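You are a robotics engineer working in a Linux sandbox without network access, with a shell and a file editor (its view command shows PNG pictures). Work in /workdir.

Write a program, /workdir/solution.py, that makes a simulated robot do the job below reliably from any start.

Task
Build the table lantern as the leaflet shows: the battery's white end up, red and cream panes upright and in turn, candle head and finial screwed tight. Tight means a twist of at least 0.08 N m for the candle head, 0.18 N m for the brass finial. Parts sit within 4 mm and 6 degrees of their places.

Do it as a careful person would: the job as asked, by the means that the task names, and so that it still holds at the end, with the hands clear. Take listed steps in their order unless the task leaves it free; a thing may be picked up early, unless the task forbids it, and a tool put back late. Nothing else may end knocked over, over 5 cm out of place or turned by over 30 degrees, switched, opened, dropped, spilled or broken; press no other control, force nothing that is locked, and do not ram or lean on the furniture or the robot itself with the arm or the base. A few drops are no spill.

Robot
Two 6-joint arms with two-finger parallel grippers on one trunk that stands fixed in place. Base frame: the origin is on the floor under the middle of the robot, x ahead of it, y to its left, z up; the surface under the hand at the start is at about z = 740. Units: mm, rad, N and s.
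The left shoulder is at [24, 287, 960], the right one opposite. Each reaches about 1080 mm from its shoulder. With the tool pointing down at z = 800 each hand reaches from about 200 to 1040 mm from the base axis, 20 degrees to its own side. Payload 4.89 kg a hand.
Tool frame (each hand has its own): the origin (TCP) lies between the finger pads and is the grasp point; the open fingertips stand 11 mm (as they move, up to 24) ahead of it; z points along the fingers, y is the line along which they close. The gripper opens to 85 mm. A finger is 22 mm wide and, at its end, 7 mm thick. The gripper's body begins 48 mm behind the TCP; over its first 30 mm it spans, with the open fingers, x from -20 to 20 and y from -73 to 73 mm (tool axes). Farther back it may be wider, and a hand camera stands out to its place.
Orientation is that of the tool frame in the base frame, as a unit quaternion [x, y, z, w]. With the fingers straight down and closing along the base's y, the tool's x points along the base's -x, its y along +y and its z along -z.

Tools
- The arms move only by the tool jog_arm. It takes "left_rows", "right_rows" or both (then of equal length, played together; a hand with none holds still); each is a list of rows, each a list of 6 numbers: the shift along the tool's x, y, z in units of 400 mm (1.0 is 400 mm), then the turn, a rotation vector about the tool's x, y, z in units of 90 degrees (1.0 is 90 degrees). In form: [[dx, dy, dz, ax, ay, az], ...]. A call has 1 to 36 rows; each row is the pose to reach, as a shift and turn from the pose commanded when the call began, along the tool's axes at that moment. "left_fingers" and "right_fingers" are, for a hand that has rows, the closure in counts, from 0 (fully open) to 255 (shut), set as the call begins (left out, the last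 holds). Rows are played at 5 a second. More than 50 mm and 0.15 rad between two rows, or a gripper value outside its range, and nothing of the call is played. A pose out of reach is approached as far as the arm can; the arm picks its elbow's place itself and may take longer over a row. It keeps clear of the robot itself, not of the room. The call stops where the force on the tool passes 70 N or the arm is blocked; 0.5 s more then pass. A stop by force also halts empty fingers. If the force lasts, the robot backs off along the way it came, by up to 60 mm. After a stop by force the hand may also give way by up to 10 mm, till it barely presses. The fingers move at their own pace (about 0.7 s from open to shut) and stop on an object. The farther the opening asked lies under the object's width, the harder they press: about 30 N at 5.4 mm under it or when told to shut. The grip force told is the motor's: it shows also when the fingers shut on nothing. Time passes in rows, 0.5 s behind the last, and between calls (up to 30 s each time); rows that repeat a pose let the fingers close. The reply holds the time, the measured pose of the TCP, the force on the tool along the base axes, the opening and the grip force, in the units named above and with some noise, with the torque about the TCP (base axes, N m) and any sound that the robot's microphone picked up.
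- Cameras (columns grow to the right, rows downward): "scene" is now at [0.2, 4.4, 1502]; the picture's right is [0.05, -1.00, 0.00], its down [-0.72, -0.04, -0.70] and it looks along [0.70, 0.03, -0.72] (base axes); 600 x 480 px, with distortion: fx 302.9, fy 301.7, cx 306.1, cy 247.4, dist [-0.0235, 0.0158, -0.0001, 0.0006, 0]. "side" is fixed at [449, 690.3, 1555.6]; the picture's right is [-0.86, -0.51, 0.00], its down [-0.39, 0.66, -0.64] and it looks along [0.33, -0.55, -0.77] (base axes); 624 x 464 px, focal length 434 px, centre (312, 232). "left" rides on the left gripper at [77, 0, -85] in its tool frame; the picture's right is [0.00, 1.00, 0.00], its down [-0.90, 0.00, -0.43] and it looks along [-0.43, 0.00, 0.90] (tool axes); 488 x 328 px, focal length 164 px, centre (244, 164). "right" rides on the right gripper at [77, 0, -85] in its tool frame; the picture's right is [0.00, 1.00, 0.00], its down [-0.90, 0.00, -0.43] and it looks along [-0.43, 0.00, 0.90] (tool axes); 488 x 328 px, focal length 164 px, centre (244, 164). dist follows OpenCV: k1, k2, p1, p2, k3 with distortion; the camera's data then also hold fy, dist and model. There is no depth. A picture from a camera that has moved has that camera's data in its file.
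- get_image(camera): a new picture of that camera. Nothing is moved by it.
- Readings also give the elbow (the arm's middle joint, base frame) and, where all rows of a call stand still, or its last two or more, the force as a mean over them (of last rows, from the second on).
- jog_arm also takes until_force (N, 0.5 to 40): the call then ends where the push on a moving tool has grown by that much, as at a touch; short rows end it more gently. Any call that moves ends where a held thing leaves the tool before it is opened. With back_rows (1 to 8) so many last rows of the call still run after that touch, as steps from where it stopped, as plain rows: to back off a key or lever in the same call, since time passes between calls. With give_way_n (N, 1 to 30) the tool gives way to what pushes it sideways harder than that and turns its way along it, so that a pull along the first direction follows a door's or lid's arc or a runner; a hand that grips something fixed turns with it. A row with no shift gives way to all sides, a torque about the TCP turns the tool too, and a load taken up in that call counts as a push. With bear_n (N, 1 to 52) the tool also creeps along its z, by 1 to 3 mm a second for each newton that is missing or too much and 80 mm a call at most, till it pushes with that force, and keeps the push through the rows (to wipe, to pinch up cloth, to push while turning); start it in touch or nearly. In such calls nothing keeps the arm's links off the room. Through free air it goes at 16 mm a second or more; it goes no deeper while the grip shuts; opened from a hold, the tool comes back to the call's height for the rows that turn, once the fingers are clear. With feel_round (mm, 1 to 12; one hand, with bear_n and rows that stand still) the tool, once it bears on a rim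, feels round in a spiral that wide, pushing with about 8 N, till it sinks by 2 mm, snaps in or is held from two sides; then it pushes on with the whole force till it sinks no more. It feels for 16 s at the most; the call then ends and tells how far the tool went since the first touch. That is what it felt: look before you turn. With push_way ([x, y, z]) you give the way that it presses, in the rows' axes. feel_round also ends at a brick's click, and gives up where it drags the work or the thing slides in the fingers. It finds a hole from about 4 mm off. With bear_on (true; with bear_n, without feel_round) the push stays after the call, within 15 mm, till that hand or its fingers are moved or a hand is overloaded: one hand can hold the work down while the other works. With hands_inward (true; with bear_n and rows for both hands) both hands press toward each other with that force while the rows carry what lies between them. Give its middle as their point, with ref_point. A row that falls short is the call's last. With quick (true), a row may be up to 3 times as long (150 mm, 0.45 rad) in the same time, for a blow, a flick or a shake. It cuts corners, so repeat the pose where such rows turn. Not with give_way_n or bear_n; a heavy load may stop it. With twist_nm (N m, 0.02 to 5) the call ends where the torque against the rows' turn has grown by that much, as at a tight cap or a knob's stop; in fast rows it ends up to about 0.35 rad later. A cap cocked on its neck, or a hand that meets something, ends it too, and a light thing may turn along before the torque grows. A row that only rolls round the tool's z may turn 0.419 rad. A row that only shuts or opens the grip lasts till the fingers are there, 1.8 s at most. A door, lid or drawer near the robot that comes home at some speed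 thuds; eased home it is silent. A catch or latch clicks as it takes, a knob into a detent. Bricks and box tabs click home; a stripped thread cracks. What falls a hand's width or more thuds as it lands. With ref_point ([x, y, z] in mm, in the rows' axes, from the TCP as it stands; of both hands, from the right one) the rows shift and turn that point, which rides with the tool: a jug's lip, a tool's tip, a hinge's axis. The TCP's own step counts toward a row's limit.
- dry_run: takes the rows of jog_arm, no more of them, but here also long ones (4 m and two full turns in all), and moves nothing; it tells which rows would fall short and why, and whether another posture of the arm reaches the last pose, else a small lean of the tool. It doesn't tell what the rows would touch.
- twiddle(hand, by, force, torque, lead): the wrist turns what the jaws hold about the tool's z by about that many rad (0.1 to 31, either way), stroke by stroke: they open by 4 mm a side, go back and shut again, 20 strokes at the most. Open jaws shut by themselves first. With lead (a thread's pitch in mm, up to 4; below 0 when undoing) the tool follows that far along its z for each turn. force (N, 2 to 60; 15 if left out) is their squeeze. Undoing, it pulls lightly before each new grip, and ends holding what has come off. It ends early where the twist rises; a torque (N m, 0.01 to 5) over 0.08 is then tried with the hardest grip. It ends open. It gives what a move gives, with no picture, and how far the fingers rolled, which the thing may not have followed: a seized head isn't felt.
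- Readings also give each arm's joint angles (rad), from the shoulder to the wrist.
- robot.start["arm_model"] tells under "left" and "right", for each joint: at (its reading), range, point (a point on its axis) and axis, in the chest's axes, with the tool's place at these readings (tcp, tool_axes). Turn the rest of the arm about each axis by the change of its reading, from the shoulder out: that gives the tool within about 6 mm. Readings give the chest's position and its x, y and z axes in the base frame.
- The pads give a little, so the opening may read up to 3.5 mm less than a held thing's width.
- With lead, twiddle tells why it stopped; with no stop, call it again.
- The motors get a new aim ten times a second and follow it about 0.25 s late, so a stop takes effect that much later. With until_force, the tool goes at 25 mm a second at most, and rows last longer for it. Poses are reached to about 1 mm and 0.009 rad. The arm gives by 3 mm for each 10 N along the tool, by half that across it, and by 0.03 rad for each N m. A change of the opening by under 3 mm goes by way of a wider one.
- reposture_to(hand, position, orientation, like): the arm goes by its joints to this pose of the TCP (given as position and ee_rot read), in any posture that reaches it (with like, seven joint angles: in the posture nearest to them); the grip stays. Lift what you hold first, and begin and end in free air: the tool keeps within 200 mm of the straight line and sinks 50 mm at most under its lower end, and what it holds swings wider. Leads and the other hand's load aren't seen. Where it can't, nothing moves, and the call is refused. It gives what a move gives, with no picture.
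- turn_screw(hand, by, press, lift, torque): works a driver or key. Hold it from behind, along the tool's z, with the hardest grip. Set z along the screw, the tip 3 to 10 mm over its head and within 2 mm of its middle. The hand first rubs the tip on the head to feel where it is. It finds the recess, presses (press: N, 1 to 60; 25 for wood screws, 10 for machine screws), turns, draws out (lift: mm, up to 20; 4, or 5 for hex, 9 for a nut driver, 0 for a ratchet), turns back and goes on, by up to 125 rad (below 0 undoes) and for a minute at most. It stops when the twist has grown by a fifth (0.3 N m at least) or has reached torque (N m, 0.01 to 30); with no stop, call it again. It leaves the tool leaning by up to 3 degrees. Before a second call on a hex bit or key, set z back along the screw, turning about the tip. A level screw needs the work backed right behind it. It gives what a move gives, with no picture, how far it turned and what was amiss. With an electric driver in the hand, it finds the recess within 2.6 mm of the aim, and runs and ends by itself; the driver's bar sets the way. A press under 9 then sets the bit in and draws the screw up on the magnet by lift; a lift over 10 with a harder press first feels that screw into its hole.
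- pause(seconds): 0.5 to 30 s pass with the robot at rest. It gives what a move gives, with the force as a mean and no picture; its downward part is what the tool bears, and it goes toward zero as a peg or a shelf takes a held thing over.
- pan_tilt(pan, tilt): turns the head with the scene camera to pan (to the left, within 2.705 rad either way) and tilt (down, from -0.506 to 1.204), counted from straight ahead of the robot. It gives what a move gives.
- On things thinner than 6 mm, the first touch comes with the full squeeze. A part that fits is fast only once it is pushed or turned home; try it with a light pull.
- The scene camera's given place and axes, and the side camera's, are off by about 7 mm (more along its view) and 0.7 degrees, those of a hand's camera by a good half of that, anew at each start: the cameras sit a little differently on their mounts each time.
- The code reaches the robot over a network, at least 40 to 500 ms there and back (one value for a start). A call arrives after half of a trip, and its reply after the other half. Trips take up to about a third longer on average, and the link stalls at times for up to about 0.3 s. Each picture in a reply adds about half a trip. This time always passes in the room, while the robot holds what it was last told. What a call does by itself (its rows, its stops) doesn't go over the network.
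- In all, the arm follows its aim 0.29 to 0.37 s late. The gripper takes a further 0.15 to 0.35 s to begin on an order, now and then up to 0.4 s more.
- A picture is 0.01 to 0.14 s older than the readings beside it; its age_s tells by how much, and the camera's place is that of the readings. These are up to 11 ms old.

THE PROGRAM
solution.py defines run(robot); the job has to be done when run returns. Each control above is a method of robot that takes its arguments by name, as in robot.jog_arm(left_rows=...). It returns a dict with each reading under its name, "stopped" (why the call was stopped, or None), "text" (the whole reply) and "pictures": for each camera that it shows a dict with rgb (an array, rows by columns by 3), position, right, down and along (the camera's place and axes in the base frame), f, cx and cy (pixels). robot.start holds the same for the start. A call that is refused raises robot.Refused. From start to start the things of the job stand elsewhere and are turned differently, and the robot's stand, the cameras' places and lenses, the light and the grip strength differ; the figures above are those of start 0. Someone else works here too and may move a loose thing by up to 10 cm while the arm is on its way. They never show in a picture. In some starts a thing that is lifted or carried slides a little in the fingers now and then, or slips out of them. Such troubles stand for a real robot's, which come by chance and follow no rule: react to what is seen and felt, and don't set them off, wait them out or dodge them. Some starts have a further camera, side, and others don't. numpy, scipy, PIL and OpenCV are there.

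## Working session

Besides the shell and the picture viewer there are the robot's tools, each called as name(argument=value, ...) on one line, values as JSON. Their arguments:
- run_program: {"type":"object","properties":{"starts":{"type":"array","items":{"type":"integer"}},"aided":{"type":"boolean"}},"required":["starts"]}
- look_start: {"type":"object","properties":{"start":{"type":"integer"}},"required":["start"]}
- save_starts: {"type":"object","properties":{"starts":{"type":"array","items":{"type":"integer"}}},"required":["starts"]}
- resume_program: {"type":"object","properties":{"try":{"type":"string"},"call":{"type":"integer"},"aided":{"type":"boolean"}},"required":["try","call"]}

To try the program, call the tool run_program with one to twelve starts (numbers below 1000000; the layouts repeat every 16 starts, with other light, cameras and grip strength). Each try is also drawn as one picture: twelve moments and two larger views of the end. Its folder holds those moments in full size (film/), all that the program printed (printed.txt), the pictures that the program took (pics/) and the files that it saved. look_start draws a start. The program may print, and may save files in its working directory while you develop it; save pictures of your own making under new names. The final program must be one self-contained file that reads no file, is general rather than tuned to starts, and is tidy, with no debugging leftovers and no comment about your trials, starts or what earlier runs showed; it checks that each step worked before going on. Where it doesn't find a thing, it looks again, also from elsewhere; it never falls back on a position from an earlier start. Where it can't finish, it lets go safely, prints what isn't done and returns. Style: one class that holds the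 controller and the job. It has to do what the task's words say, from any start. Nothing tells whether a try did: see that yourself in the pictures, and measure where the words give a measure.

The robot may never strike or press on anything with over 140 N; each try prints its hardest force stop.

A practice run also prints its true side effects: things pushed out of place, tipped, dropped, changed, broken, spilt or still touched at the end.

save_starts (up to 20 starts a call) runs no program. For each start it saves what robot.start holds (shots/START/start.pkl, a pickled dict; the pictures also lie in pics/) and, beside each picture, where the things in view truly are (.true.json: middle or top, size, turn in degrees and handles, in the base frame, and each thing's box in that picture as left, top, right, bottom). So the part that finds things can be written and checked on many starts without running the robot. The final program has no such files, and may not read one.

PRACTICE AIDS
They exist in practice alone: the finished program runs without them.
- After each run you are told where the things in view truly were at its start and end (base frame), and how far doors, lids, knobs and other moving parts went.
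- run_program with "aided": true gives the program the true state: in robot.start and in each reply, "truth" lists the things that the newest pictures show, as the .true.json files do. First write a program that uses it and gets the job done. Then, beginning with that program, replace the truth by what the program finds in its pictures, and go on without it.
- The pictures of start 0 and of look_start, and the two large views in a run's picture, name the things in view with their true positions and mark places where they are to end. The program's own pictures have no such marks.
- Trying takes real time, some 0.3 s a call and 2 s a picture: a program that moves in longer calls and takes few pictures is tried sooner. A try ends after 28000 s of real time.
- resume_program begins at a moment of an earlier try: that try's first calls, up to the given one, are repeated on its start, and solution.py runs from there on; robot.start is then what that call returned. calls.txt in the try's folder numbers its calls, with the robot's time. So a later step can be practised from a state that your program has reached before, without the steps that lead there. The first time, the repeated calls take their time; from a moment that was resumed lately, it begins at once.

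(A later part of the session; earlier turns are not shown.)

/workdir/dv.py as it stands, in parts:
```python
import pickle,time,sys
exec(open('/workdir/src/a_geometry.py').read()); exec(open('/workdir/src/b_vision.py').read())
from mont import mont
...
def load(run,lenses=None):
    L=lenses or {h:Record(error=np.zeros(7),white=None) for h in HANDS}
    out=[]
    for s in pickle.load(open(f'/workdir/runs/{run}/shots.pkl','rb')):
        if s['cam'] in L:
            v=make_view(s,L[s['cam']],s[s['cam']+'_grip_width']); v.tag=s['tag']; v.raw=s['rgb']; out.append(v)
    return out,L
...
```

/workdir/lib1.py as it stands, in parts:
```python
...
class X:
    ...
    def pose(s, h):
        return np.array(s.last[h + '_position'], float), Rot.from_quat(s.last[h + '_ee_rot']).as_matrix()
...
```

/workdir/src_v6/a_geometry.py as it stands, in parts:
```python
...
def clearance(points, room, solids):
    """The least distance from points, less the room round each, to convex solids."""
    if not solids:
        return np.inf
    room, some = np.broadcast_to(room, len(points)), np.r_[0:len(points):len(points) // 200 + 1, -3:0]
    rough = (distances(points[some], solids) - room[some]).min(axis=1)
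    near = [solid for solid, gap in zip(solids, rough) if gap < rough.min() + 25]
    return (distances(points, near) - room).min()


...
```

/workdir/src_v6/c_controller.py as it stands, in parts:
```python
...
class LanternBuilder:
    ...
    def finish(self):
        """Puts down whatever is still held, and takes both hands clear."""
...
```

```bash
cd /workdir; tail -22 runs/029_start51/log.txt; diff <(sed -n '/def candidates/,/def fit_in_place/p' src_v4/c_controller.py) <(sed -n '/def candidates/,/def fit_in_place/p' src/c_controller.py); cat t29.py | head -30
```

```text
    self.add(kind)
    ~~~~~~~~^^^^^^
  File "solution.py", line 1271, in add
    self.find(part)
    ~~~~~~~~~^^^^^^
  File "solution.py", line 1259, in find
    for fit in self.candidates(part, self.overview)[:3]:
               ~~~~~~~~~~~~~~~^^^^^^^^^^^^^^^^^^^^^
  File "solution.py", line 1160, in candidates
    for colour, pose in colour_candidates(shape, yaw_of(part.pose), masked, allowed, count):
                        ~~~~~~~~~~~~~~~~~^^^^^^^^^^^^^^^^^^^^^^^^^^^^^^^^^^^^^^^^^^^^^^^^^^
  File "solution.py", line 565, in colour_candidates
    places = places[allowed(places)]
                    ~~~~~~~^^^^^^^^
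  File "solution.py", line 1155, in allowed
    return free & (distances(places + (0, 0, 5), solids).min(axis=0) > min(shape.radius / 2, 20))
                   ~~~~~~~~~^^^^^^^^^^^^^^^^^^^^^^^^^^^^
  File "solution.py", line 429, in distances
    planes = np.concatenate(solids)
ValueError: need at least one array to concatenate

FAILED 14 ValueError: need at least one array to concatenate
10,13c10
<             for planes in solids:
<                 free &= ((places + (0, 0, 5)) @ planes[:, :3].T + planes[:, 3]).max(axis=1) \
<                     > min(shape.radius / 2, 20)
<             return free
---
>             return free & (distances(places + (0, 0, 5), solids).min(axis=0) > min(shape.radius / 2, 20))
19c16
<             fit = fit_pose(shape, pose, views, freedom(8, 8, yaw=3 * bool(shape.period)), solids)
---
>             fit = self.fit_in_place(part, pose, views, 8)
25,739c22
<     def track(self, part, view, spread=3.0):
<         """Measures a resting part anew, also if it has moved. Tells whether the view shows it."""
<         shape = MODELS[part.kind] if part.kind in RACKS else self.shape_of(part)
<         solids = self.obstacles(part, with_held=True)
<         if part.kind in RACKS:
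<             solids += [planes for member in self.members(part)
<                        for planes in carried_planes(MODELS[member.kind], member.pose)]
<         yaw = spread / 2 * bool(shape.period) if standing(part.pose) else spread * 50 / shape.height
<         spread, pivot = freedom(spread, spread, yaw=yaw), (0, 0, shape.height / 2)
<         fit = fit_pose(shape, part.pose, [view], spread, solids, pivot)
<         if fit.support < 0.6 and fit.seen > 12 and standing(part.pose) and part.kind not in ("post", "pane"):
<             self.note("  poor", part.kind, fit)  # dev
<             for found in self.candidates(part, [view], near=True):
<                 found = fit_pose(shape, found.pose, [view], spread, solids)
<                 if found.support > max(fit.support + 0.1, 0.55) and found.seen > 12:
<                     fit = found
<         self.note("  track", part.kind, fit, fit.pose[:2, 3] - part.pose[:2, 3])  # dev
<         if fit.support > 0.45:
<             self.set_pose(part, fit.pose)
<         return fit.support > 0.45
< 
<     def track_members(self, rack, view):
<         """Measures how each part stands in its rack."""
<         for part in self.members(rack):
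<             spread = np.kron(np.eye(2), part.pose[:3, :3]) @ RACKS[rack.kind][2]
<             fit = fit_pose(MODELS[part.kind], part.pose, [view], spread, self.obstacles(part))
<             self.note("  in rack", fit, fit.pose[:3, 3] - part.pose[:3, 3])  # dev
<             if fit.support > 0.55 and fit.seen > 20:
<                 part.pose = fit.pose
< 
<     def viewpoint(self, hand, target, height, yaw, tilt=0):
<         """A pose from which the hand looks along its fingers at the target; None if there is none."""
<         pose = shift(*target) @ downward(yaw, tilt) @ shift(z=-height)
<         fits = posture(hand, pose).spare > 0 and abs(posture(hand, pose).roll) < 168
<         return pose if fits and self.room(hand, pose, self.opening(hand), self.obstacles()) > 20 else None
< 
<     def nearer_hand(self, place):
<         return min(HANDS, key=lambda hand: np.linalg.norm(place - SHOULDERS[hand]))
< 
<     def look_closely(self, part):
<         """Looks at a part from above, with the hand that reaches it best."""
<         hand = self.nearer_hand(part.pose[:3, 3])
<         height = max(SAFE_HEIGHT, TABLE + self.shape_of(part).height + 60)
<         solids, best = self.obstacles(part), None
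<         heading = posture(hand, part.pose @ downward()).heading
<         for yaw in heading + np.array([0, 40, -40, 80, -80, 120, -120, 160, -160]):
<             pose = self.reachable(hand, shift(*part.pose[:2, 3], height) @ downward(yaw))
<             eye, skin = carry(pose, CAMERA_MOUNT[:3, 3]), carry(part.pose, MODELS[part.kind].skin)
<             shown = 1 - np.mean(np.any([hidden(skin, eye, planes, 0) for planes in solids], axis=0))
<             score = shown - abs(yaw - heading) / 2000 + min(self.room(hand, pose, 85, solids) - 20, 0)
<             if best is None or score > best[0]:
<                 best = score, pose
<         return self.look_from(hand, best[1])
< 
<     def circle(self, place, height=SAFE_HEIGHT, radius=35):
<         """Views of a place on the table from three sides."""
<         hand, solids, views = self.nearer_hand(place), self.obstacles(), []
<         heading = posture(hand, shift(*place) @ downward()).heading
<         for yaw in heading + np.array([-115, 0, 115]):
<             poses = [self.reachable(hand, shift(*place[:2], height + more) @ downward(yaw) @ shift(x=radius))
<                      for more in range(0, 240, 30)]
<             views.append(self.look_from(hand, max(poses, key=lambda pose: min(self.room(hand, pose, 85, solids), 25) // 5)))
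<         return views
< 
<     def find(self, part):
<         """Finds a standing part in the overview, looking again from elsewhere if need be."""
<         for offset in SURVEY_OFFSETS:
<             if any(offset):
<                 self.survey(offset)
<             for fit in self.candidates(part, self.overview)[:3]:
<                 self.set_pose(part, fit.pose)
<                 if MODELS[part.kind].radius > 35 or self.track(part, self.look_closely(part), 5):
<                     return
<         raise RuntimeError(f"the {part.kind} was not found")
< 
<     def add(self, kind):
<         part = self.parts[kind] = new_part(kind, np.eye(4), None)
<         if kind in RACKS:
<             member, seats, _ = RACKS[kind]
<             for number, seat in enumerate(seats):
<                 self.parts[f"{member} {number}"] = new_part(member, seat, part)
<         self.find(part)
< 
<     def relocate(self, part):
<         """Looks for a rack or the base where it was, and then all over the table."""
<         if not self.track(part, self.look_closely(part), 5):
<             self.survey()
<             self.find(part)
< 
<     def fit_freely(self, part, pose, views, seated=False):
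<         """Fits a part near any pose, or near a seat in which it may lean."""
<         shape, solids = MODELS[part.kind], self.obstacles(part)
<         roll, sway = 6 * bool(shape.period), 300 / max(shape.height, 50)
<         pivot = (0, 0, 0 if seated else shape.height / 2)
<         spread = freedom(*((1.5, 1.5, 0.5) if seated else (4, 4, 5)), sway, sway, roll, axes=pose)
<         fit = fit_pose(shape, pose, views, spread, solids, pivot)
<         if part.kind == "post":
<             spread = freedom(1.5, 1.5, 0.5 if seated else 3, 1, 1, 10, axes=fit.pose)
<             fit = max((fit_pose(shape, fit.pose @ turn("z", angle), views, spread, solids, pivot)
<                        for angle in range(0, 360, 30)), key=lambda one: one.support)
<         return fit if seated else self.fit_resting(part, fit, views)
< 
<     def fit_resting(self, part, fit, views):
<         """The fit, laid on the table unless it is better as it leans on something."""
<         shape, solids = MODELS[part.kind], self.obstacles(part)
<         rest, pivot = resting(shape, fit.pose), (0, 0, shape.height / 2)
<         skin = carry(fit.pose, shape.skin)
<         propped = clearance(skin, 0, solids) < 8 and skin[:, 2].min() > TABLE - 4
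<         spread = freedom(2.5, 2.5, yaw=3 * (bool(shape.period) or not standing(rest)))
<         laid = fit_pose(shape, rest, views, spread, solids, pivot)
<         if part.kind == "pane" and not standing(rest):
<             laid = max((fit_pose(shape, laid.pose @ shift(z=rail), views, spread, solids, pivot, False)
<                         for rail in (0, -5.5, 5.5)), key=lambda one: one.support)
<         margin = 0.15 if buried(shape, laid.pose, solids) < 0.05 else -0.1
<         return fit if propped and fit.support > laid.support + margin else laid
< 
<     def loose_fits(self, part, views, seats, place, reach):
<         """Fits of a part that may lie anyhow near a place or be in one of the seats, best first."""
<         shape, looks, solids = MODELS[part.kind], LOOKS.get(part.kind), self.obstacles(part)
<         slender = part.kind in ("post", "pane")
<         guesses = [] if slender else [fit.pose for fit in self.candidates(part, views)[:2]]
<         if looks:
<             alike = [other for other in self.others(part) if MODELS[other.kind].height > 90
<                      or any(colour in looks[0][0] for colour, _, _ in MODELS[other.kind].colours)]
<             masked = [without(view, alike) for view in views]
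<             top = GRID[self.table > 0][:, :2]
<             low, high = (np.clip(place[:2] + way, top.min(axis=0), top.max(axis=0)) for way in (-reach, reach))
<             guesses += toppled_candidates(shape, looks, masked, solids, low, high)
<         if part.kind in ("battery", "candle head", "finial"):
<             guesses += [flipped(shape, pose) for pose in guesses]
<         fits = []
<         for pose, seated in [(pose, False) for pose in guesses] + [(pose, True) for pose in seats]:
<             fit = self.fit_freely(part, pose, views, seated)
<             colour = looks_score(looks, fit.pose[None], masked)[0] if looks else 0.5
<             if looks and standing(fit.pose) and not slender:
<                 colour = max(colour, colour_score(shape, fit.pose[None, :3, 3], fit.pose, masked)[0])
<             fit.merit = (fit.support * fit.seen / (fit.seen + 15) + 0.7 * np.clip(colour, 0, 0.6)
<                          + (0.1 if seated else -buried(shape, fit.pose, solids)))
<             self.note("  loose", part.kind, fit, round(colour, 2), seated, round(fit.merit, 2))  # dev
<             fits.append(fit)
<         return sorted(fits, key=lambda fit: -fit.merit)
< 
<     def search(self, part, seats=()):
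<         """Finds a loose part, in whatever pose it has come to rest."""
<         shape, seats = MODELS[part.kind], [*seats, part.origin.pose]
<         places, seen, offsets = [middle_of(shape, part.pose)], [], SURVEY_OFFSETS[:3]
<         part.pose, best = shift(*places[0][:2]), Record(merit=0.5, pose=None)
<         while best.merit < 0.72 and len(seen) < 7 and (places or offsets):
<             if places:
<                 seen.append(places.pop(0))
<                 views = self.circle(seen[-1], max(SAFE_HEIGHT, seen[-1][2] + shape.height / 2 + 40))
<                 fits = self.loose_fits(part, views, seats, seen[-1], 320)
<                 near = np.linalg.norm((middle_of(shape, fits[0].pose) - seen[-1])[:2]) < 70
<                 if near and fits[0].support > 0.55 and fits[0].merit > best.merit:
<                     best = Record(merit=fits[0].merit, pose=self.top_end(part, fits[0].pose, views))
<             else:
<                 self.survey(offsets.pop(0))
<                 fits = self.loose_fits(part, self.overview, [], seen[0], 2000)
<             for fit in fits[:2]:
<                 place = middle_of(shape, fit.pose)
<                 if fit.merit > 0.5 and all(np.linalg.norm((place - other)[:2]) > 60 for other in seen + places):
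<                     places.append(place)
<         if best.pose is None:
<             raise LookupError(f"the {part.kind} was not found")
<         part.pose = best.pose
<         if np.linalg.norm((part.pose - part.origin.pose)[:3, 3]) < 8 and standing(part.pose):
<             part.frame = part.origin.frame
<         self.note("FOUND", part.kind, P(part.pose), middle_of(shape, part.pose), round(best.merit, 2), bool(part.frame))  # dev
< 
<     def top_end(self, part, pose, views):
<         """The pose, turned end for end where the part's shape doesn't tell which end is the top."""
<         if part.kind == "pane":
<             keep = picture_is_upright(pose, views)
<         elif part.kind in ("post", "chimney"):
<             toward = unit(SHOULDERS[self.nearer_hand(pose[:3, 3])] - pose[:3, 3])
<             keep = pose[:3, 2] @ (toward * (1, 1, 0) + 6 * UP) > 0
<         else:
<             keep = True
<         return pose if keep else flipped(MODELS[part.kind], pose)
< 
<     def view_base(self, hand):
<         """Views of the base from all round, as far as the hand gets there."""
<         base, views = self.parts["base"], []
<         heading = posture(hand, base.pose @ downward()).heading
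<         for yaw, height, tilt in ((0, 230, 0), (-75, 200, 0), (-155, 190, 0), (-90, 110, 0), (-50, 120, 30),
<                                   (0, 95, 0), (50, 120, 30), (85, 110, 0), (160, 130, 0), (80, 220, 0)):
<             poses = (self.viewpoint(hand, base.pose[:3, 3] + (0, 0, 10), height + more, heading + yaw,
<                                     tilt + lean) for lean in (0, 15, 30) for more in (0, 40, 80))
<             pose = next((pose for pose in poses if pose is not None), None)
<             if pose is not None:
<                 view, before = self.look_from(hand, pose), base.pose[:3, 3]
<                 self.track(base, view, 4)
<                 views = views + [view] if np.linalg.norm(base.pose[:3, 3] - before) < 20 else [view]
<         return views
< 
<     def calibrate_camera(self, hand):
<         """Corrects a hand camera's mounting errors. Tells whether it had views from all round."""
<         base, lens = self.parts["base"], self.lenses[hand]
<         for _ in range(3):
<             views, error, solids = self.view_base(hand), lens.error, self.obstacles(base)
<             if len(views) < 3:
<                 return False
<             pose = calibrate(MODELS["base"], base.pose, views, solids)
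<             fits = [fit_pose(MODELS["base"], pose, [view], freedom(0.3, 0.3), solids, search=False)
<                     for view in views]
<             self.note("calibrated", hand, len(views), lens.error * (1, 1, 1, 1e3, 1e3, 1e3, 100), np.array([fit.support for fit in fits]))  # dev
<             if min(fit.support for fit in fits) > 0.6:
<                 self.set_pose(base, pose)
<                 return len(views) > 8
<             lens.error = error
<             self.relocate(base)
<         return False
< 
<     def sort_panes(self):
<         """The panes in the order in which they are set in: the three red ones, then the cream ones."""
<         rack = self.parts["pane rack"]
<         self.relocate(rack)
<         hand = self.nearer_hand(rack.pose[:3, 3])
< truncated lines 253-516 >
... view, base = self.look(hand), self.parts["base"]
<         before = base.pose[:3, 3]
<         shown = self.track(base, view, spread)
<         self.measure_held(view)
<         return shown and np.linalg.norm(base.pose[:3, 3] - before) < 10
< 
<     def set_in(self, seat):
<         """Lowers the held part on its seat, trying round about if it meets a rim; gives the seat."""
<         base, held = self.parts["base"], self.held
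<         hand, kind, rule = held.hand, held.part.kind, SEATS[held.part.kind]
<         rise, gap = rule.entry - seat[2, 3], EDGE_GRIP_GAP * (held.grasp.width != GRIPS[kind].width)
<         goals = self.like_poses(kind, base.pose @ seat @ shift(z=gap))
<         seat = inverse(base.pose) @ self.best_goal(goals, rise + 12 - gap) @ shift(z=-gap)
< 
<         def tool_over(x, y, height):
<             return base.pose @ seat @ shift(x, y, height) @ inverse(held.pose)
< 
<         def height_left():
<             return held.part.pose[2, 3] - TABLE - seat[2, 3]
< 
<         for attempt, (x, y) in enumerate(PROBES):
<             force = rule.force * (1 + attempt / 12)
<             if (x, y) == (0, 0):
<                 if attempt:
<                     self.regrip() if held.grasp.width < 5 else self.step_aside()
<                 for _ in range(3):
<                     self.travel(hand, tool_over(0, 0, rise + 32))
<                     if self.take_stock(hand):
<                         break
<             touched = self.feel(hand, tool_over(x, y, rise + 2), 4, 4)
<             if not touched:
<                 self.settle(hand, tool_over(x, y, rise + 2), held.pose[:3, 3])
<                 first = (inverse(base.pose @ seat) @ held.part.pose)[:3, 3]  # dev
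<                 touched = rise > 20 and self.lower(hand, 9, force, step=1.3)
<             if not touched:
<                 touched = self.lower(hand, height_left() - (gap or -8), force, step=2.5 if rise < 30 else 4)
<             self.take_stock(hand, 1)
<             self.note("DOWN", kind, attempt, touched, locals().get("first"), (inverse(base.pose @ seat) @ held.part.pose)[:3, 3])  # dev
<             if height_left() < rule.short and (touched or kind == "pane"):
<                 return seat
<             self.rise(hand, max(rise - height_left(), 0) + 8, step=8)
<         raise RuntimeError(f"the {kind} does not go into its place")
< 
<     def screw(self):
<         """Turns the held part until it is tight, and lets it go."""
<         held, slid, self.held = self.held, self.slid(), None
<         rule, tight = SEATS[held.part.kind], False
<         if slid > 2:
<             self.set_jaws(held.hand, held.grasp.width + 10)
<             self.lower(held.hand, slid, 4)
<         for _ in range(5):
<             if not tight:
<                 reply = self.call("twiddle", hand=held.hand, by=25, force=15, torque=rule.twist, lead=rule.lead)
<                 self.aim[held.hand], tight = self.tool(held.hand), "torque asked for" in reply["text"]
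<                 self.note("  twiddle", self.aim[held.hand][:3, 3] - self.parts["base"].pose[:3, 3])  # dev
<         self.set_jaws(held.hand, held.grasp.opening)
<         self.rise(held.hand, self.headroom(held.part, held.grasp) + 6)
<         if not tight:
<             raise RuntimeError(f"the {held.part.kind} does not get tight")
< 
<     def seat_of(self, part, seat):
<         """The like pose of the seat that the part is in, or None if it isn't there."""
<         shape, base = MODELS[part.kind], self.parts["base"]
<         poses = self.like_poses(part.kind, seat) if shape.period else [seat]
<         points = shape.skin if shape.period else sheet([0], (0, shape.height))
<         return next((pose for pose in poses if np.abs(carry(base.pose @ pose, points)
<                                                       - carry(part.pose, points)).max() < 3.5), None)
< 
<     def install(self, part, seat):
<         """Takes a part to its seat on the base, and checks that it sits there."""
<         base, rule = self.parts["base"], SEATS[part.kind]
<         if self.held or rule.twist or self.seat_of(part, seat) is None:
<             if not self.held:
<                 self.take(part, self.like_poses(part.kind, base.pose @ seat), rule.entry - seat[2, 3] + 12)
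<             hand, seat = self.held.hand, self.set_in(seat)
<             self.screw() if rule.twist else self.release()
<             part.pose, view = base.pose @ seat, self.look(hand)
<             part.frame = base
<             self.track(base, view, 5 if rule.twist else 2)
<             part.frame = None
<             fit = fit_pose(MODELS[part.kind], part.pose, [view], freedom(0.7, 0.7, 1, 0.3, 0.3, 1),
<                            self.obstacles(part))
<             self.note("SEATED", part.kind, fit, fit.pose[:3, 3] - part.pose[:3, 3])  # dev
<             if fit.support < (0.5 if rule.twist else 0.68):
<                 raise RuntimeError(f"the {part.kind} is not seen in its place")
<         part.frame, part.pose = base, base.pose @ self.seat_of(part, seat)
< 
<     def square_up(self):
<         """Measures the roof against the base, and turns it back if tightening has twisted the posts."""
<         base, roof = self.parts["base"], self.parts["roof"]
<         seat = inverse(base.pose) @ roof.pose
<         for attempt in range(3):
<             views = self.circle(base.pose[:3, 3], TABLE + 290, 110)
<             lower, upper = (fit_pose(MODELS[part.kind], part.pose, views, freedom(2, 2, yaw=2.5),
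<                                      [planes for other in self.parts.values() if other is not part
<                                       for planes in carried_planes(MODELS[other.kind], other.pose)])
<                             for part in (base, roof))
<             self.set_pose(base, lower.pose)
<             error = inverse(base.pose @ seat) @ upper.pose
<             self.note("SQUARE", lower, upper, P(error))  # dev
<             turned, shifted = abs(yaw_of(error)), np.hypot(*error[:2, 3])
<             if max(turned, shifted) < 2.5 or attempt == 2 and turned < 6 and shifted < 4:
<                 return
<             twisted = Record(kind="roof", pose=upper.pose)
<             grasp = self.plan_grasp(roof, [upper.pose], [roof.pose], 5)
<             self.travel(grasp.hand, shift(z=70) @ upper.pose @ grasp.tool)
<             self.pinch(twisted, grasp)
<             self.feel(grasp.hand, roof.pose @ grasp.tool, 12, 1)
<             self.set_jaws(grasp.hand, grasp.opening)
<             self.rise(grasp.hand, 70)
<         raise RuntimeError("the roof does not sit square above the base")
< 
<     # ------------------------------------------------------------ the site
< 
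<     def move(self, part, place):
<         """Stands a part at another place on the table."""
<         goals = self.like_poses(part.kind, place)
<         if not self.held:
<             self.take(part, goals, 20)
<         hand = self.held.hand
<         self.put_down(goals)
<         self.sight(part, self.look(hand), 3)
< 
<     def make_site(self):
<         """Clears a place that both arms reach well, and stands the base there."""
<         base = self.parts["base"]
<         needs = {"battery": 125, "candle head": 132, "chimney": 140, "finial": 158, "roof": 210}
<         loose = [self.parts[kind] for kind in needs]
<         left, right = (away(SHOULDERS[hand]) for hand in HANDS)
<         cost = (1.5 * np.maximum(left - 750, 0) + 0.8 * np.maximum(right - 775, 0)
<                 + 0.02 * away(base.pose[:3, 3]) + 22 * (away(base.pose[:3, 3]) > 4))
<         for part in loose:
<             cost += (away(part.pose[:3, 3]) < needs[part.kind]) * (70 if part.kind == "roof" else 25)
<         cost += 5 * np.maximum(108 - self.free_table(base, *loose), 0)
<         cost += 5 * np.maximum(200 - away(self.parts["crown"].pose[:3, 3]), 0)
<         site = GRID.reshape(-1, 3)[cost.argmin()]
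<         self.note("site", site, cost.min(), on_grid(left, site), on_grid(right, site))  # dev
<         for part in loose:
<             if np.linalg.norm(part.pose[:2, 3] - site[:2]) < needs[part.kind]:
<                 room = self.free_table(part) - MODELS[part.kind].radius
<                 cost = (away(part.pose[:3, 3]) + 8 * np.maximum(45 - room, 0) + 50 * np.maximum(10 - room, 0)
<                         + 20 * np.maximum(needs[part.kind] + 20 - away(site), 0)
<                         + 5 * np.maximum(np.minimum(left, right) - 800, 0))
<                 place = upright(*GRID.reshape(-1, 3)[cost.argmin()], yaw_of(part.pose))
<                 self.note("park", part.kind, place[:3, 3], cost.min())  # dev
<                 self.persist(self.move, part, place)
<         if np.linalg.norm(base.pose[:2, 3] - site[:2]) > 4:
<             toward = site - SHOULDERS["right"]
<             self.persist(self.move, base, upright(*site, np.degrees(np.arctan2(toward[1], toward[0]))))
< 
<     # ------------------------------------------------------------ mishaps
< 
<     def persist(self, step, part, place):
<         """Does a step with a part. After a mishap it takes stock and begins the step anew."""
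<         for attempt in range(ATTEMPTS):
<             try:
<                 if attempt:
<                     self.recover(part, [self.parts["base"].pose @ place] if step == self.install else [])
<                 return step(part, place)
<             except RuntimeError as mishap:
<                 print(f"{mishap}; looking again")
<                 self.mark(f"mishap {self.calls}")  # dev
<         raise RuntimeError(f"the {part.kind} could not be handled")
< 
<     def withdraw(self):
<         """Opens the empty jaws that are down at the work, and lifts them clear."""
<         for hand in HANDS:
<             if not self.loaded(hand) and self.opening(hand) < 80:
<                 self.set_jaws(hand, self.opening(hand) + 14)
<             if self.aim[hand][2, 3] < SAFE_HEIGHT + 100:
<                 height = max(SAFE_HEIGHT - self.aim[hand][2, 3], 40)
<                 self.glide(hand, self.reachable(hand, shift(z=height) @ self.aim[hand]), step=15)
< 
<     def recover(self, part, seats):
<         """Finds out where a part is after a mishap. One that is still held is put down first."""
<         if self.held and standing(part.pose) and part.kind != "pane":
<             self.put_aside()
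<         self.withdraw()
<         if part.frame:
<             self.relocate(part.frame)
<         elif not self.held:
<             self.search(part, seats)
< 
<     # ------------------------------------------------------------ the whole job
< 
<     def prepare(self):
<         for hand in HANDS:
<             self.rise(hand, max(1120 - self.aim[hand][2, 3], 0), step=40)
<         self.survey()
<         for kind in ("base", "leaflet", "post rack", "pane rack", "crown", "roof", "block"):
<             self.add(kind)
<         rough = [hand for hand in HANDS if not self.calibrate_camera(hand)]
<         for kind in ("chimney", "candle head", "finial", "battery"):
<             self.add(kind)
<         self.mark("found")  # dev
<         self.make_site()
<         for hand in rough:
<             self.calibrate_camera(hand)
< 
<     def build(self):
<         """Sets the parts in, in the leaflet's order."""
<         for kind, height in (("battery", 32.5), ("candle head", 54.3), ("chimney", 26)):
<             self.persist(self.install, self.parts[kind], shift(z=height))
<         for number, seat in enumerate(POST_SEATS):
<             self.persist(self.install, self.parts[f"post {number}"], seat)
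<         for pane, seat in zip(self.sort_panes(), PANE_SEATS[::2] + PANE_SEATS[1::2]):
<             self.persist(self.install, pane, seat)
<         for kind, height in (("crown", 142), ("roof", 160), ("finial", 206)):
<             self.persist(self.install, self.parts[kind], shift(z=height))
<         self.square_up()
< 
<     def finish(self):
<         """Puts down whatever is still held, and takes both hands clear."""
<         try:
<             if self.held:
<                 self.put_aside()
<             self.withdraw()
<             for hand in HANDS:
<                 self.park(hand)
<         except (RuntimeError, self.robot.Refused) as trouble:
<             print(f"The hands could not be parked: {trouble}.")
< 
<     def work(self):
<         try:
<             self.prepare()
<             self.build()
<             print("The lantern is built.")
<         except (RuntimeError, LookupError, self.robot.Refused) as trouble:
<             self.note("TROUBLE", traceback.format_exc())  # dev
<             fitted = [part.kind for part in self.parts.values() if part.frame and part.frame.kind == "base"]
<             missing = [f"{count - fitted.count(kind)} x {kind}" for kind, count in CONTENTS.items()
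<                        if fitted.count(kind) < count]
<             print(f"Not finished: {trouble}. Not set in: {', '.join(missing) or 'nothing'}.")
<         self.finish()
---
>     def fit_in_place(self, part, pose, views, spread):
# benchmark of track() with a displaced prior: t29.py kind n seed
from dv import *
import re,base64,zlib
from multiprocessing import Pool
def builder(run,v):
    L=pickle.load(open(run+'/log.pkl','rb'))['marks']
    b=LanternBuilder.__new__(LanternBuilder); vars(b).update(pickle.loads(zlib.decompress(base64.b64decode(L['cal'][1]))))
    b.parts={n:Record(kind=k,pose=p.copy(),frame=f) for n,(k,p,f) in v.parts.items()}
    for p in b.parts.values(): p.frame=b.parts[p.frame] if p.frame else None; p.origin=Record(frame=p.frame,pose=p.pose)
    b.held=None; b.note=lambda *w:None
    if v.held: b.held=Record(part=b.parts[v.held[0]],hand=v.held[1],pose=v.held[2])
    return b
def cases(kind):
    out=[]
    for run in sorted(glob.glob('/workdir/runs/02[56]*')):
        if not os.path.exists(run+'/log.pkl'): continue
        T=open(run+'/log.txt').read(); cal=int(re.search(r'\[(\d+)\] MARK cal',T)[1]); end=re.search(r'\[(\d+)\] DROP',T)
        seen=set()
        for m in re.finditer(r'\[(\d+)\]   track '+kind+r' \((\S+),(\S+),(\S+) y(\S+) l(\S+)\) s(\S+) n(\d+)',T):
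            c=int(m[1])
            if c>cal and float(m[7])>0.8 and float(m[6])<1 and c not in seen: seen.add(c); out.append((run,c,upright(*map(float,m.group(2,3,4,5)))))
    return out
def one(a):
    (run,c,true),k=a; rng=np.random.default_rng(k)
    S=shots(os.path.basename(run)); v=getview(S,c); b=builder(run,v); part=b.parts[KIND]
    b.set_pose(part,true); r=rng.uniform(5,100) if k%5 else 0; t=rng.uniform(0,6.3)
    if 'rack' in KIND and k%5==1: r=rng.choice([35,70] if 'pane' in KIND else [70]); t=np.radians(yaw_of(true)+rng.choice([90,-90]))
    b.set_pose(part,shift(r*np.cos(t),r*np.sin(t))@true@turn('z',rng.uniform(-6,6)*(r>0)))
    notes=[]; b.note=lambda *w:notes.append(w); t0=time.time()
    ok=b.track(part,v,4); e=np.linalg.norm((part.pose-true)[:2,3]); f=[w for w in notes if 'track' in w[0]][-1][2]
```

```bash
cd /workdir; export OMP_NUM_THREADS=1 OPENBLAS_NUM_THREADS=1; python3 - <<'EOF'
p='src/a_geometry.py'; s=open(p).read()
a='''    planes = np.concatenate(solids)
    firsts'''
b='''    if not solids:
        return np.full((1, len(points)), np.inf)
    planes = np.concatenate(solids)
    firsts'''
assert a in s; s=s.replace(a,b)
a='''    if not solids:
        return np.inf
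    room, some'''
assert a in s
open(p,'w').write(s)
p='src/c_controller.py'; s=open(p).read()
a='''{', '.join(missing) or 'nothing'}.")
        self.finish()'''
b='''{', '.join(missing) or 'nothing'}.")
        finally:
            self.finish()'''
assert a in s; s=s.replace(a,b)
open(p,'w').write(s)
EOF
cat > smoke.py <<'EOF'
# smoke.py RUN : plays solution.py against a fake robot that shows the recorded pictures of RUN
import sys,os,glob,pickle,numpy as np,cv2,tempfile
from scipy.spatial.transform import Rotation as R
run=glob.glob(f'/workdir/runs/{sys.argv[1]}*')[0]
S=pickle.load(open(run+'/log.pkl','rb'))['shots']
F=sorted([f for f in glob.glob(run+'/pics/*.png') if f.endswith(('left.png','right.png'))],key=lambda f:int(os.path.basename(f).split('_')[0]))[-len(S):]
src=open('/workdir/solution.py').read(); os.makedirs('/tmp/smoke'+sys.argv[1],exist_ok=True); os.chdir('/tmp/smoke'+sys.argv[1])
G={'__name__':'solution'}; exec(compile(src,'solution.py','exec'),G)
class Fake:
    class Refused(Exception): pass
    def __init__(s):
        s.pose={h:G['shift'](540,y,1090)@G['downward']() for h,y in (('left',150),('right',-310))}; s.open={'left':85,'right':85}; s.k=0; s.start=s.read()
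    def read(s,**more):
        r=dict(stopped=None,text='torque asked for',time_s=0,**more)
        for h,p in s.pose.items(): r.update({h+'_position':p[:3,3].tolist(),h+'_ee_rot':R.from_matrix(p[:3,:3]).as_quat().tolist(),h+'_grip_width':s.open[h],h+'_gripper_force':0,h+'_wrist_force':[0,0,0],h+'_joint angles':[0]*7})
        return r
    def jog_arm(s,**a):
        stop=None
        for h in s.pose:
            rows=a.get(h+'_rows')
            if not rows: continue
            assert len(rows)<=36; p0=s.pose[h]; last=p0
            for row in rows:
                p=p0@G['twist'](np.array(row[:3])*400,np.array(row[3:])*np.pi/2); d=np.linalg.inv(last)@p; last=p
                assert np.linalg.norm(d[:3,3])<50.01 and np.linalg.norm(G['rotvec_of'](d))<0.1501,(d,)
            s.pose[h]=last; f=sys._getframe(); names={}
            while f: names.setdefault(f.f_code.co_name,f); f=f.f_back
            if h+'_fingers' in a:
                s.open[h]=85.5*(1-a[h+'_fingers']/255)
                if a[h+'_fingers']==255: s.open[h]=names['pinch'].f_locals['grasp'].width if 'pinch' in names else 4 if 'regrip' in names else 0
            if 'lower' in names and names['lower'].f_locals['depth']>9.5:
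                s.pose[h]=G['shift'](z=8)@last; stop='touch'
        return {**s.read(),'stopped':stop}
    def twiddle(s,**a): return s.read()
    def get_image(s,camera):
        want=s.pose[camera]@G['CAMERA_MOUNT']
        ks=[k for k in range(max(0,s.k-3),min(len(S),s.k+14)) if S[k]['hand']==camera] or [k for k in range(len(S)) if S[k]['hand']==camera]
        k=min(ks,key=lambda k:np.linalg.norm((S[k]['told']-want)[:3,3])+60*np.linalg.norm((S[k]['told']-want)[:3,:3])+3*abs(k-s.k)+(S[k]['opening']-s.open[camera])**2/30); s.k=k+1; t=S[k]['told']
        return s.read(pictures={camera:dict(rgb=cv2.imread(F[k])[:,:,::-1],right=t[:3,0],down=t[:3,1],along=t[:3,2],position=t[:3,3],f=S[k]['f'],cx=S[k]['centre'][0]+.5,cy=S[k]['centre'][1]+.5)})
G['run'](Fake())
EOF
python3 build.py full.py; (timeout 560 python3 smoke.py 025_start30 2>&1 | tail -8 | cut -c1-200) & (timeout 560 python3 smoke.py 025_start33 2>&1 | tail -8 | cut -c1-200); wait; grep -h MARK /tmp/smoke025_start30/log.txt | tail -3
```

```text
The lantern is built.
DONE 508 cpu 178
The lantern is built.
DONE 550 cpu 183
[489] MARK crown t 0
[515] MARK roof t 0
[536] MARK finial t 0
```

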